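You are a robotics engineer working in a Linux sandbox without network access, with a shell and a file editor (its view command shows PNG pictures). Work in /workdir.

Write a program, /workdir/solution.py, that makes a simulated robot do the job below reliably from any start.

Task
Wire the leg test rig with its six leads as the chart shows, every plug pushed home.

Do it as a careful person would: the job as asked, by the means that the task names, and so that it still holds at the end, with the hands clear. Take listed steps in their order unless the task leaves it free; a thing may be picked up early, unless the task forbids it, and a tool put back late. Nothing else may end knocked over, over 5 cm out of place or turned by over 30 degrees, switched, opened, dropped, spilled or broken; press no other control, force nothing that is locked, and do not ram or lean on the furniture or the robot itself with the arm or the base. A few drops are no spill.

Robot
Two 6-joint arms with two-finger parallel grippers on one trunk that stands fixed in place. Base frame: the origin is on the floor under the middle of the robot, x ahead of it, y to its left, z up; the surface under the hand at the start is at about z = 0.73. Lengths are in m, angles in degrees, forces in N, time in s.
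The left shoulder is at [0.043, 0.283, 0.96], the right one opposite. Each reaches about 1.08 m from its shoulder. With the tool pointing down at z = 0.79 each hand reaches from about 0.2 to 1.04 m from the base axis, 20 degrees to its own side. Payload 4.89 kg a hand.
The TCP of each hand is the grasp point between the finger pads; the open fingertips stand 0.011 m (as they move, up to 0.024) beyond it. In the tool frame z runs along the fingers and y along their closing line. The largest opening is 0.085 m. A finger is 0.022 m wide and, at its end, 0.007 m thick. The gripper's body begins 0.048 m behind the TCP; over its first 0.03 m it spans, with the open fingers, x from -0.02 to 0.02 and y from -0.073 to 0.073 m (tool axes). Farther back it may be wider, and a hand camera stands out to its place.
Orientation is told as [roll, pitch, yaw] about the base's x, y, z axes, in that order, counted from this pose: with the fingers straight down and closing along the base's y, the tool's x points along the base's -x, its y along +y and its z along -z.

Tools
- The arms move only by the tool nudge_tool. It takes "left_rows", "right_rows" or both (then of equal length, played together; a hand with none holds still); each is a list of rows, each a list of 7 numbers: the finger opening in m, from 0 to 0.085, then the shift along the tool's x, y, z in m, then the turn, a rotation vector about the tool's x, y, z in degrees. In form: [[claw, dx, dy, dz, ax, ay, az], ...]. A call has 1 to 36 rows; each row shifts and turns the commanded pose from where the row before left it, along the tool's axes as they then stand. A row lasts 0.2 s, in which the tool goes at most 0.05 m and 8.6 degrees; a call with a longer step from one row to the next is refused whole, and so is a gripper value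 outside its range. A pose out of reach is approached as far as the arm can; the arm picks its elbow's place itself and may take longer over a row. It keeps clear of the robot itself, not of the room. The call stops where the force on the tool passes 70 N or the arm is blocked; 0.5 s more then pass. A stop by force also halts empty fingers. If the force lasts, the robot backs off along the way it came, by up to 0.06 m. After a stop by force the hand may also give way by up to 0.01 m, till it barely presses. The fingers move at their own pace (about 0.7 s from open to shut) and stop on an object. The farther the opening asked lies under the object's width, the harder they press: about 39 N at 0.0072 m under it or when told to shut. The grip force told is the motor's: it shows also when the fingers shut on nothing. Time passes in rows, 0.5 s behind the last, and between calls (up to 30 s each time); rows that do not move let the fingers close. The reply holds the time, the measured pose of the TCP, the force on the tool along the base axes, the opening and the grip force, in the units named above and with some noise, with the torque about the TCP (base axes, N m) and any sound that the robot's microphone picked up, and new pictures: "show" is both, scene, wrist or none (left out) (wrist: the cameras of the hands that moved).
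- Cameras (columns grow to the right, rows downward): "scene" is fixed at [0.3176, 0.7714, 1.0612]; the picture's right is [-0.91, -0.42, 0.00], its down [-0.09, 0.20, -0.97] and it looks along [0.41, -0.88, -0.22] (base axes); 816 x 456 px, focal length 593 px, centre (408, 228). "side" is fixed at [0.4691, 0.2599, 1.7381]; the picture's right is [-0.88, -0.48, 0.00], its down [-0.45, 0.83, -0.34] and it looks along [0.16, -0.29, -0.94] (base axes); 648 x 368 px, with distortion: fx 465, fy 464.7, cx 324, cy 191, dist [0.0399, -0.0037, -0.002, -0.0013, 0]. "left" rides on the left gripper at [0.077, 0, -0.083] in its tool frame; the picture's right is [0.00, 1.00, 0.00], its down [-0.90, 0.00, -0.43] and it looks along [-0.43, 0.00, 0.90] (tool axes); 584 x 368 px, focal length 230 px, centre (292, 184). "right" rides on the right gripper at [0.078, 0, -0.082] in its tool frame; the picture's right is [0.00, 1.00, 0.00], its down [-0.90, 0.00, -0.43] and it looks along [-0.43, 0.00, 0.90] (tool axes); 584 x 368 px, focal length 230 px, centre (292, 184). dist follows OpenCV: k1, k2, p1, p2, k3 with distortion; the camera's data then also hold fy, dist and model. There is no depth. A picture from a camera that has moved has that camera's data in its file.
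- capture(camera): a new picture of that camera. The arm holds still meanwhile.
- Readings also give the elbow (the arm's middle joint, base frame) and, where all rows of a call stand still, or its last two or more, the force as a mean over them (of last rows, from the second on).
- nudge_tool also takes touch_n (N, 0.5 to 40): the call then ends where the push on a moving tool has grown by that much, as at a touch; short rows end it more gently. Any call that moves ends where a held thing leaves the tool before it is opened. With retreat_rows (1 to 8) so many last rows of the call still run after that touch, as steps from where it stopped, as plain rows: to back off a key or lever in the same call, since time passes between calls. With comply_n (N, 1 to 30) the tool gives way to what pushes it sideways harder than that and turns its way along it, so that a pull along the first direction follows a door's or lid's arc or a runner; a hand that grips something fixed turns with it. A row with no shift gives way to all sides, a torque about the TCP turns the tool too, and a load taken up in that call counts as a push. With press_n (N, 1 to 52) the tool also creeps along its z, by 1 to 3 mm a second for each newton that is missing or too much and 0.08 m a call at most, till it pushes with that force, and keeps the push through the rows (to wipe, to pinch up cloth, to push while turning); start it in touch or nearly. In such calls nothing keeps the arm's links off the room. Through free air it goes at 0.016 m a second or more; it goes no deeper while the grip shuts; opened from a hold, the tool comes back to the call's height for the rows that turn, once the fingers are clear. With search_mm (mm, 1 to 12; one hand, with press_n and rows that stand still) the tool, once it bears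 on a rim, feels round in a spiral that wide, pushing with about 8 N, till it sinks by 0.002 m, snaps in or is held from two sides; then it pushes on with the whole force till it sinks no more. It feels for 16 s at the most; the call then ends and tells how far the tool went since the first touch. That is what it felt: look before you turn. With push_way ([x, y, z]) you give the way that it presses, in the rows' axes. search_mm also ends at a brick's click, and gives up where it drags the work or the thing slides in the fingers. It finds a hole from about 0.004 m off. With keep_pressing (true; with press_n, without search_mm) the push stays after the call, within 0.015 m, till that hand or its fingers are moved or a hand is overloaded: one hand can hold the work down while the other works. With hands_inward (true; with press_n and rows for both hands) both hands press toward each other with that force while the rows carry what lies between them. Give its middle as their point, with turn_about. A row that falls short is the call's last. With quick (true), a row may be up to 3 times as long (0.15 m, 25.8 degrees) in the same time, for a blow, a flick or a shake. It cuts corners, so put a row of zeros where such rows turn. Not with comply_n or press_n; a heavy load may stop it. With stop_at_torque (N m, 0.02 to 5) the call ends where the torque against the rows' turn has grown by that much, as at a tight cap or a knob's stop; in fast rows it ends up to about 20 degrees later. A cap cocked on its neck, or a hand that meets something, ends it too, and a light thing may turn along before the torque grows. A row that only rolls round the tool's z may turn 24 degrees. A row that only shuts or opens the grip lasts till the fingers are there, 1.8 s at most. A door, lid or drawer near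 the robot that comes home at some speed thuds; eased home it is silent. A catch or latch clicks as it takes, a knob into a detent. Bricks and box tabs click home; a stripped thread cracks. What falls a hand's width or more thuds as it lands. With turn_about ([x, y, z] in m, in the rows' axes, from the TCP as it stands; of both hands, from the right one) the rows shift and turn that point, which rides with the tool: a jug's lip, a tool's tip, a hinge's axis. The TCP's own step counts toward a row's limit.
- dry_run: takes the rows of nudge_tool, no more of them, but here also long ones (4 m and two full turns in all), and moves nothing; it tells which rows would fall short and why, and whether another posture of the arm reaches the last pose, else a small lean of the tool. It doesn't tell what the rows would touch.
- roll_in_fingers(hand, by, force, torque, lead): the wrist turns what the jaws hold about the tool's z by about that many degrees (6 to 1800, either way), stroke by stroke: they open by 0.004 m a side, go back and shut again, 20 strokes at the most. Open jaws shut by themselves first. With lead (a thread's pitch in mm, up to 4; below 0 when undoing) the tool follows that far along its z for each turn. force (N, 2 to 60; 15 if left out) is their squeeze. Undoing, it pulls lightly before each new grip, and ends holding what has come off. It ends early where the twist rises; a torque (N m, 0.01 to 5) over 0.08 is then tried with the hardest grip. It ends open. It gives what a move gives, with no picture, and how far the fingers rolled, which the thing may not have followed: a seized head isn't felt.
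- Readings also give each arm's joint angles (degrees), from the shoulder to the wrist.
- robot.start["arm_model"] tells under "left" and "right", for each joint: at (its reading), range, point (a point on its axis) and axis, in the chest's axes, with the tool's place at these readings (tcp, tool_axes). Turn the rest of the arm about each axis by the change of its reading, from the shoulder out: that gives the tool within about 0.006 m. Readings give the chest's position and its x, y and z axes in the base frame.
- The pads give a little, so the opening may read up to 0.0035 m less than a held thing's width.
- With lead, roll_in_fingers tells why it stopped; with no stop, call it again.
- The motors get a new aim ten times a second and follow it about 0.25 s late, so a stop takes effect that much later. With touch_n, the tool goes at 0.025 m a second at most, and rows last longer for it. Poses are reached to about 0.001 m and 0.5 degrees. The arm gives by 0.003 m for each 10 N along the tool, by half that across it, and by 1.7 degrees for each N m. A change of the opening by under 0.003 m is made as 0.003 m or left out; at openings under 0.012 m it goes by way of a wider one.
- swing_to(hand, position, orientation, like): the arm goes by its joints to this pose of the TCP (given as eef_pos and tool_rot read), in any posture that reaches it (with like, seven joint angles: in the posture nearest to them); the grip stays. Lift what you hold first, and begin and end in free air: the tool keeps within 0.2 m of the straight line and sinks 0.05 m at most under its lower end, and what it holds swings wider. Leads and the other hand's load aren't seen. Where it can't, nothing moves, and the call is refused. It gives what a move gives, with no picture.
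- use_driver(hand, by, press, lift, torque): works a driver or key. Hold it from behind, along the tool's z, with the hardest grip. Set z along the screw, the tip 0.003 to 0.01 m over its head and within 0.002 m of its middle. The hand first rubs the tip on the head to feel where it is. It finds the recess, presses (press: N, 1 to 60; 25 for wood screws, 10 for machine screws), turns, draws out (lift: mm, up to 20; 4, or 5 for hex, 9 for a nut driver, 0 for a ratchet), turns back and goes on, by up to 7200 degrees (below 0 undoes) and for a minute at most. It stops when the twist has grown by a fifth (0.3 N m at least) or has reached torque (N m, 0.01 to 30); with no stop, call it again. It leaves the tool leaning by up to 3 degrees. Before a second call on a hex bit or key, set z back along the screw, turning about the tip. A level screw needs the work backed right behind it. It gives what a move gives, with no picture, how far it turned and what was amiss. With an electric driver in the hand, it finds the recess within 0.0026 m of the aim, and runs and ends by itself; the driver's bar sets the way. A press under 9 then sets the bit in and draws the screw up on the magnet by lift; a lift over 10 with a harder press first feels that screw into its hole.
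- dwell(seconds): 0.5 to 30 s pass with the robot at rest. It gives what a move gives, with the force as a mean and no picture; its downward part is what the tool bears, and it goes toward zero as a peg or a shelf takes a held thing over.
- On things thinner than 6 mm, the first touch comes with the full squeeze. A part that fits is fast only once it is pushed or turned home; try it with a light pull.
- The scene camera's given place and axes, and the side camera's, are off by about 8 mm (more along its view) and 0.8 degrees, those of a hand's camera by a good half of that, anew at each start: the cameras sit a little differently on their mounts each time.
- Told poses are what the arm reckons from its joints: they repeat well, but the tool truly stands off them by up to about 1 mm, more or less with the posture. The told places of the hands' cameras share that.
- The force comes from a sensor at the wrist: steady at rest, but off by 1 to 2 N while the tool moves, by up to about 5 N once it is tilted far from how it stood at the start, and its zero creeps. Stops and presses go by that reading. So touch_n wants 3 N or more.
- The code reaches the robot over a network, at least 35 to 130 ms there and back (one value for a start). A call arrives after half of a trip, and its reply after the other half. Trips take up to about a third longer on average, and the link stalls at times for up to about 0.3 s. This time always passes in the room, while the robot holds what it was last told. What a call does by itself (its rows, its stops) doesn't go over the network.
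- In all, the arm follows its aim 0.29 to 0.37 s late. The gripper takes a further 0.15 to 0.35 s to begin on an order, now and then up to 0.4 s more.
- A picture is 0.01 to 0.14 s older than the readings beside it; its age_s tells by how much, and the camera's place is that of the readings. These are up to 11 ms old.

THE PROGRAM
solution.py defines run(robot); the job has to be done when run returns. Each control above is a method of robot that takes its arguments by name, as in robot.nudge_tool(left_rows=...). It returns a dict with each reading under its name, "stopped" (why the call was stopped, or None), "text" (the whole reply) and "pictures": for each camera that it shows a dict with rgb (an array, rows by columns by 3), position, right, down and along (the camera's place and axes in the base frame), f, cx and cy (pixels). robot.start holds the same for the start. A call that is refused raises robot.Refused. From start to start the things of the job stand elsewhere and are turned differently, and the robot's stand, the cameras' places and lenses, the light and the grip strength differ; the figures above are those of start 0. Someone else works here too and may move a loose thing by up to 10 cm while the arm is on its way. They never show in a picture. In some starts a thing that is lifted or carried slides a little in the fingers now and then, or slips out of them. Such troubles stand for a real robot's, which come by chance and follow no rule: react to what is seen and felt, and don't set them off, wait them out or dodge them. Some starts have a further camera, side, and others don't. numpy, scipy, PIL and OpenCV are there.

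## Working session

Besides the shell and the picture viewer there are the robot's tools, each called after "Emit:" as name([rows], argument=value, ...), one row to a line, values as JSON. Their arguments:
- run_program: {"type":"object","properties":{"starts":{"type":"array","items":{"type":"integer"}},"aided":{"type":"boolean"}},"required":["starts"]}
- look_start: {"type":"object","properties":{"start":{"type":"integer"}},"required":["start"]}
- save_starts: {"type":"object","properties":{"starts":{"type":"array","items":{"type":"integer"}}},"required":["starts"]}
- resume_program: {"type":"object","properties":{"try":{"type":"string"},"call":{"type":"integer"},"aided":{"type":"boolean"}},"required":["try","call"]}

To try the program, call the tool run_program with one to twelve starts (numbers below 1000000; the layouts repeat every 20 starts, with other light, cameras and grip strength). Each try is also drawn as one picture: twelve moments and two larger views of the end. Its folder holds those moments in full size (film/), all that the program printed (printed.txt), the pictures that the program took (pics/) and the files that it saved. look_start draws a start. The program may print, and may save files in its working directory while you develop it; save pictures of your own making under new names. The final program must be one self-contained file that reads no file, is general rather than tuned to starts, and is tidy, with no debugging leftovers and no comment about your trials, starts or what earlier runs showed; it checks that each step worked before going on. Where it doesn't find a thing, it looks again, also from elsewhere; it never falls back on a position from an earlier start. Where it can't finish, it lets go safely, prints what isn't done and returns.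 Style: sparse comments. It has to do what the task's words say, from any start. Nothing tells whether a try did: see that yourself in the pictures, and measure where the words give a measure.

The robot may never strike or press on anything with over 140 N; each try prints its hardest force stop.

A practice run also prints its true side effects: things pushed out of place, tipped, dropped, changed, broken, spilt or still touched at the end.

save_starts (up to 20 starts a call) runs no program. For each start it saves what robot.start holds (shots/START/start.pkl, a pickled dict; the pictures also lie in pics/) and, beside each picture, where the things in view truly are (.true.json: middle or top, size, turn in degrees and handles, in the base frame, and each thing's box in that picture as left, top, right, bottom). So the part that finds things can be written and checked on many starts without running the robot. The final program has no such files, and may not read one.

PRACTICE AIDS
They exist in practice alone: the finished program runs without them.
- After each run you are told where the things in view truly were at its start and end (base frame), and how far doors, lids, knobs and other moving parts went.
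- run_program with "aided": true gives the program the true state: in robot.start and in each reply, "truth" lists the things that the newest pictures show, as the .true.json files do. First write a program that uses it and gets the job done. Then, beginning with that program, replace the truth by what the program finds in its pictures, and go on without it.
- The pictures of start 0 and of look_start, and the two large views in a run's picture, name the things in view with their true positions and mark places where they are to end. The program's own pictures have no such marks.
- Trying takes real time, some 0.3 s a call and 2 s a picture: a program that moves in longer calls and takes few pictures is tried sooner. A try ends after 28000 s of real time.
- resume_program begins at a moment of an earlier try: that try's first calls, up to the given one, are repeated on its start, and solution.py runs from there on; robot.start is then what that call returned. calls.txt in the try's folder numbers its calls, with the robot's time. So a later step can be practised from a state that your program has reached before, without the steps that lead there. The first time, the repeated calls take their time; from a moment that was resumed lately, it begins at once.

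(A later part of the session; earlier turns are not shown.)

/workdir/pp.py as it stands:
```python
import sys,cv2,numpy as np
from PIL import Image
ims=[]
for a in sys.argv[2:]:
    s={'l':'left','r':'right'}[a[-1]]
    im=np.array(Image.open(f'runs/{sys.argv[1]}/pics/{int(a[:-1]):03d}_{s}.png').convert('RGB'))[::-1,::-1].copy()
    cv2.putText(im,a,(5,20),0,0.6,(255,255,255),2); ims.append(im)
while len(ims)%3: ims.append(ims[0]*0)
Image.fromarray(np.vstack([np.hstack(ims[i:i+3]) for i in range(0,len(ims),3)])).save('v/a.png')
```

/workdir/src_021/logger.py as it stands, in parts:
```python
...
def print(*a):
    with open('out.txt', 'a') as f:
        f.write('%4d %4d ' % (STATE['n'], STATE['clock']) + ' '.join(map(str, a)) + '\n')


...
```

View /workdir/v/a.png

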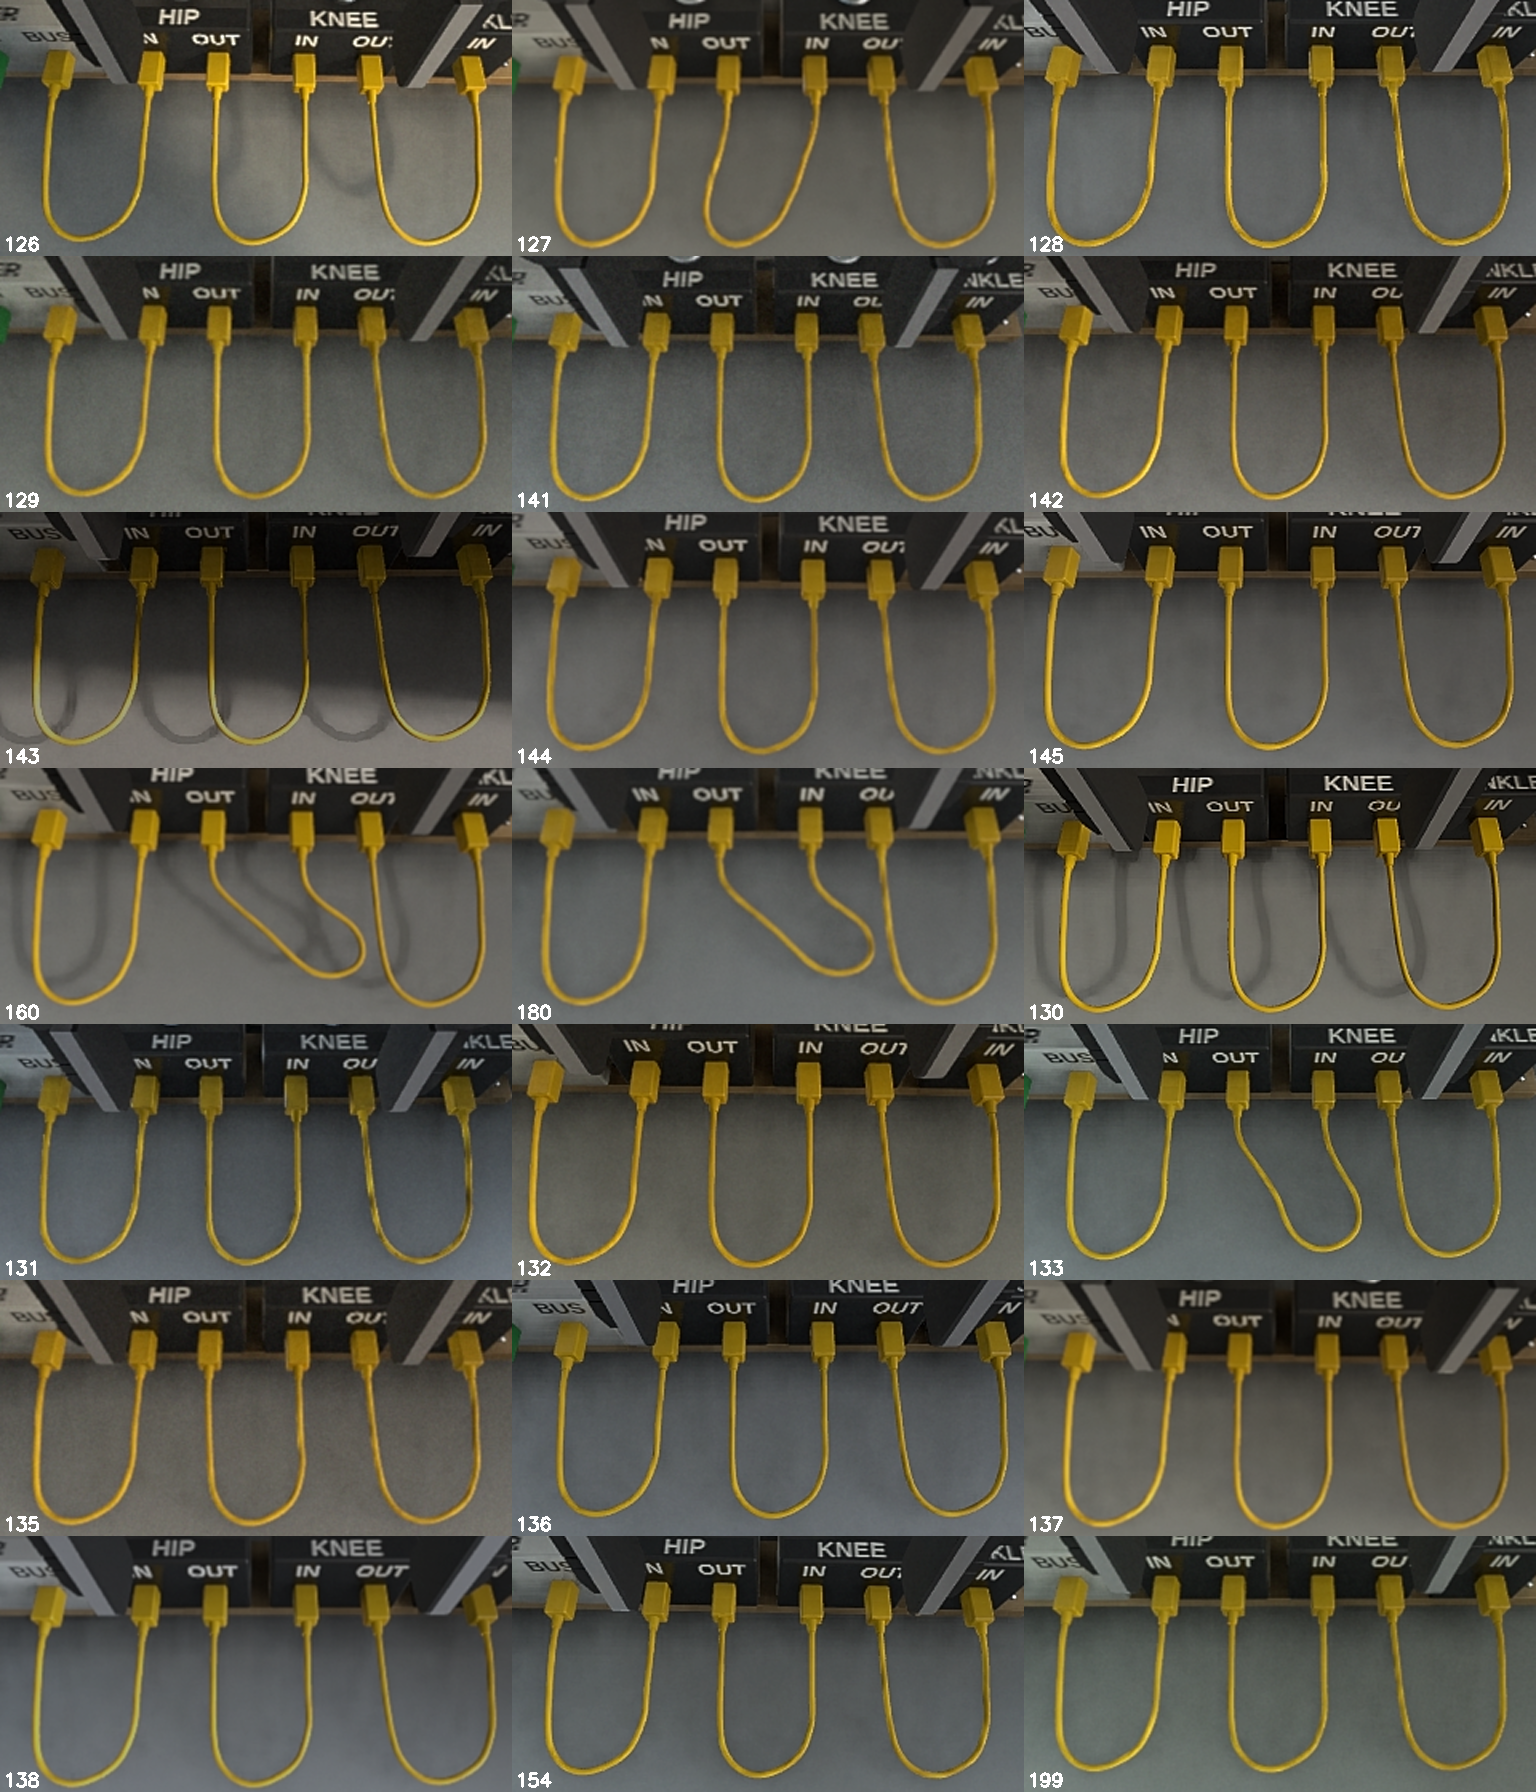

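```bash
cd /workdir && python3 - <<'E'
import glob,re,collections,numpy as np,cv2
from PIL import Image
rows=[]
for d in ('runs/027_start130','runs/027_start199'):
    ev=collections.defaultdict(list)
    for f in sorted(glob.glob(d+'/pics/*.png')):
        m=re.search(r'(\d+)_(left|right)',f)
        if m: ev[int(m[1])].append(f)
    seq=[(n,ev[n]) for n in sorted(ev)][9:]
    moves=[];cur=[];i=0
    while i<len(seq):
        if len(seq[i][1])==2:
            if i: moves.append(cur)
            cur=[]; i+=5
        else: cur.append(seq[i]); i+=1
    ms=[m for m in moves if len(m)==3]
    print(d,[[x[0] for x in m] for m in ms])
    for j in (1,2):
        t=[]
        for m in ms:
            im=np.array(Image.open(m[j][1][0]).convert('RGB'))[::-1,::-1][40:220,222:362].copy()
            im=np.clip(im*1.5,0,255).astype(np.uint8)
            cv2.putText(im,str(m[j][0]),(3,175),0,0.5,(255,255,255),1); t.append(im)
        rows.append(np.hstack(t))
Image.fromarray(np.vstack(rows)).save('v/b.png')
E
python3 pp.py 026_start126 145l 151l 159l 160l 172l 173l 2>&1 | tail -1; ls runs/026_start126/pics | grep png | sed -n '70,110p' | tr '\n' ' '
```

```text
runs/027_start130 [[21, 28, 31], [48, 55, 58], [75, 82, 85], [101, 107, 110], [143, 149, 152], [167, 173, 176], [190, 197, 199], [214, 220, 222], [237, 243, 245], [259, 266, 268], [282, 288, 291], [305, 311, 313], [327, 333, 337]]
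runs/027_start199 [[45, 52, 55], [72, 79, 81], [97, 103, 106], [122, 128, 131], [146, 152, 155], [183, 190, 192], [207, 213, 215], [230, 236, 238], [269, 275, 278], [292, 298, 300], [314, 320, 322], [336, 342, 345], [359, 365, 367]]
FileNotFoundError: [Errno 2] No such file or directory: 'runs/026_start126/pics/145_left.png'
102_left.png 108_left.png 112_left.png 119_left.png 119_right.png 121_left.png 121_right.png 122_left.png 122_right.png 123_left.png 123_right.png 124_left.png 124_right.png 127_left.png 133_left.png 136_left.png 143_left.png 143_right.png 144_left.png 144_right.png 146_left.png 146_right.png 147_left.png 147_right.png 148_left.png 148_right.png 151_left.png 156_left.png 156_right.png 157_left.png 157_right.png 158_left.png 158_right.png 159_left.png 159_right.png 161_left.png 161_right.png 170_left.png 170_right.png 171_left.png 171_right.png 
```

View /workdir/v/b.png

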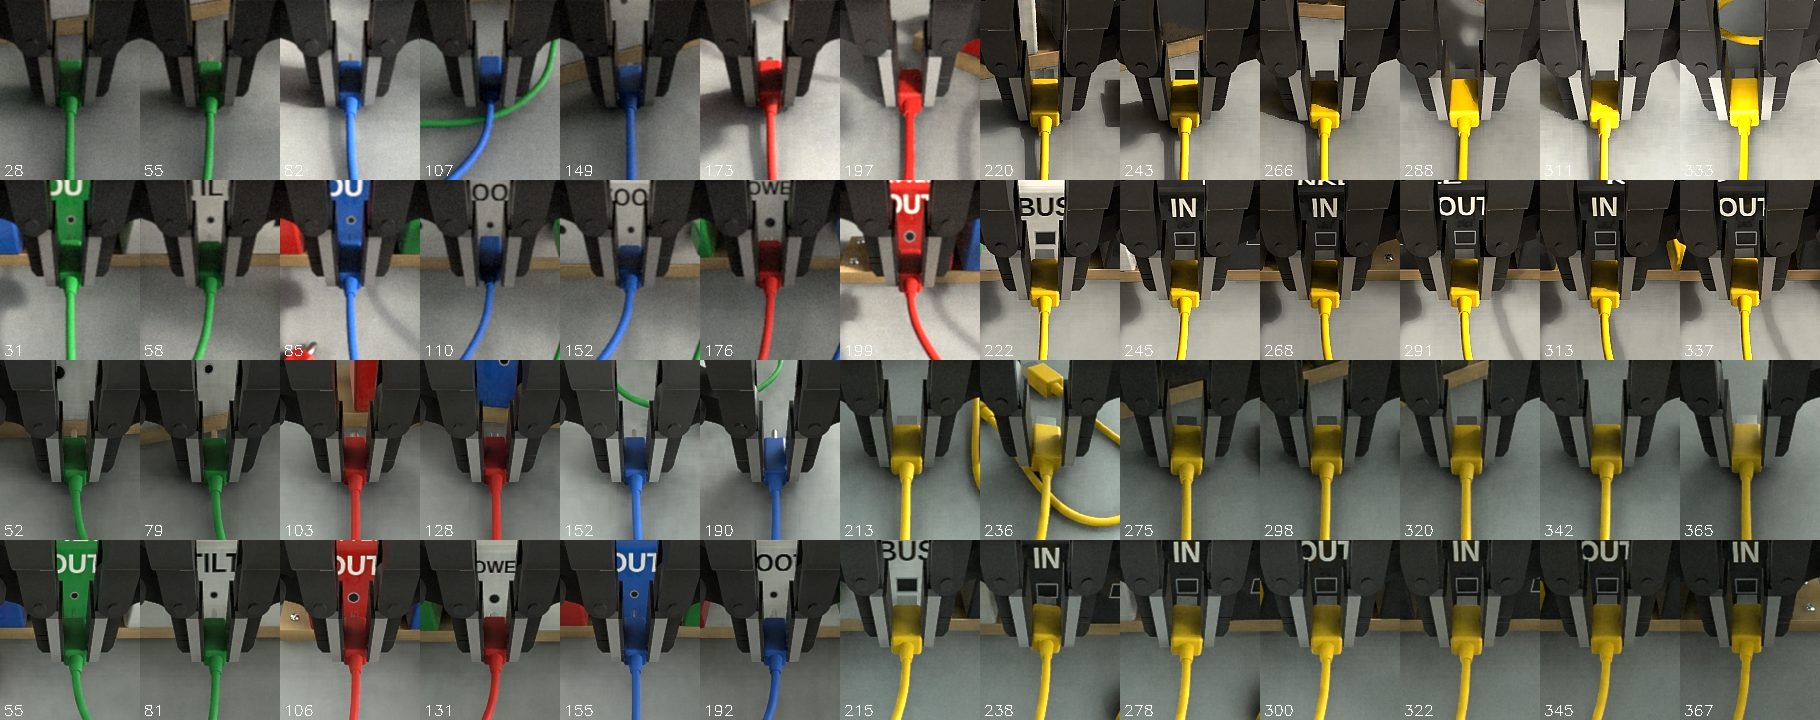

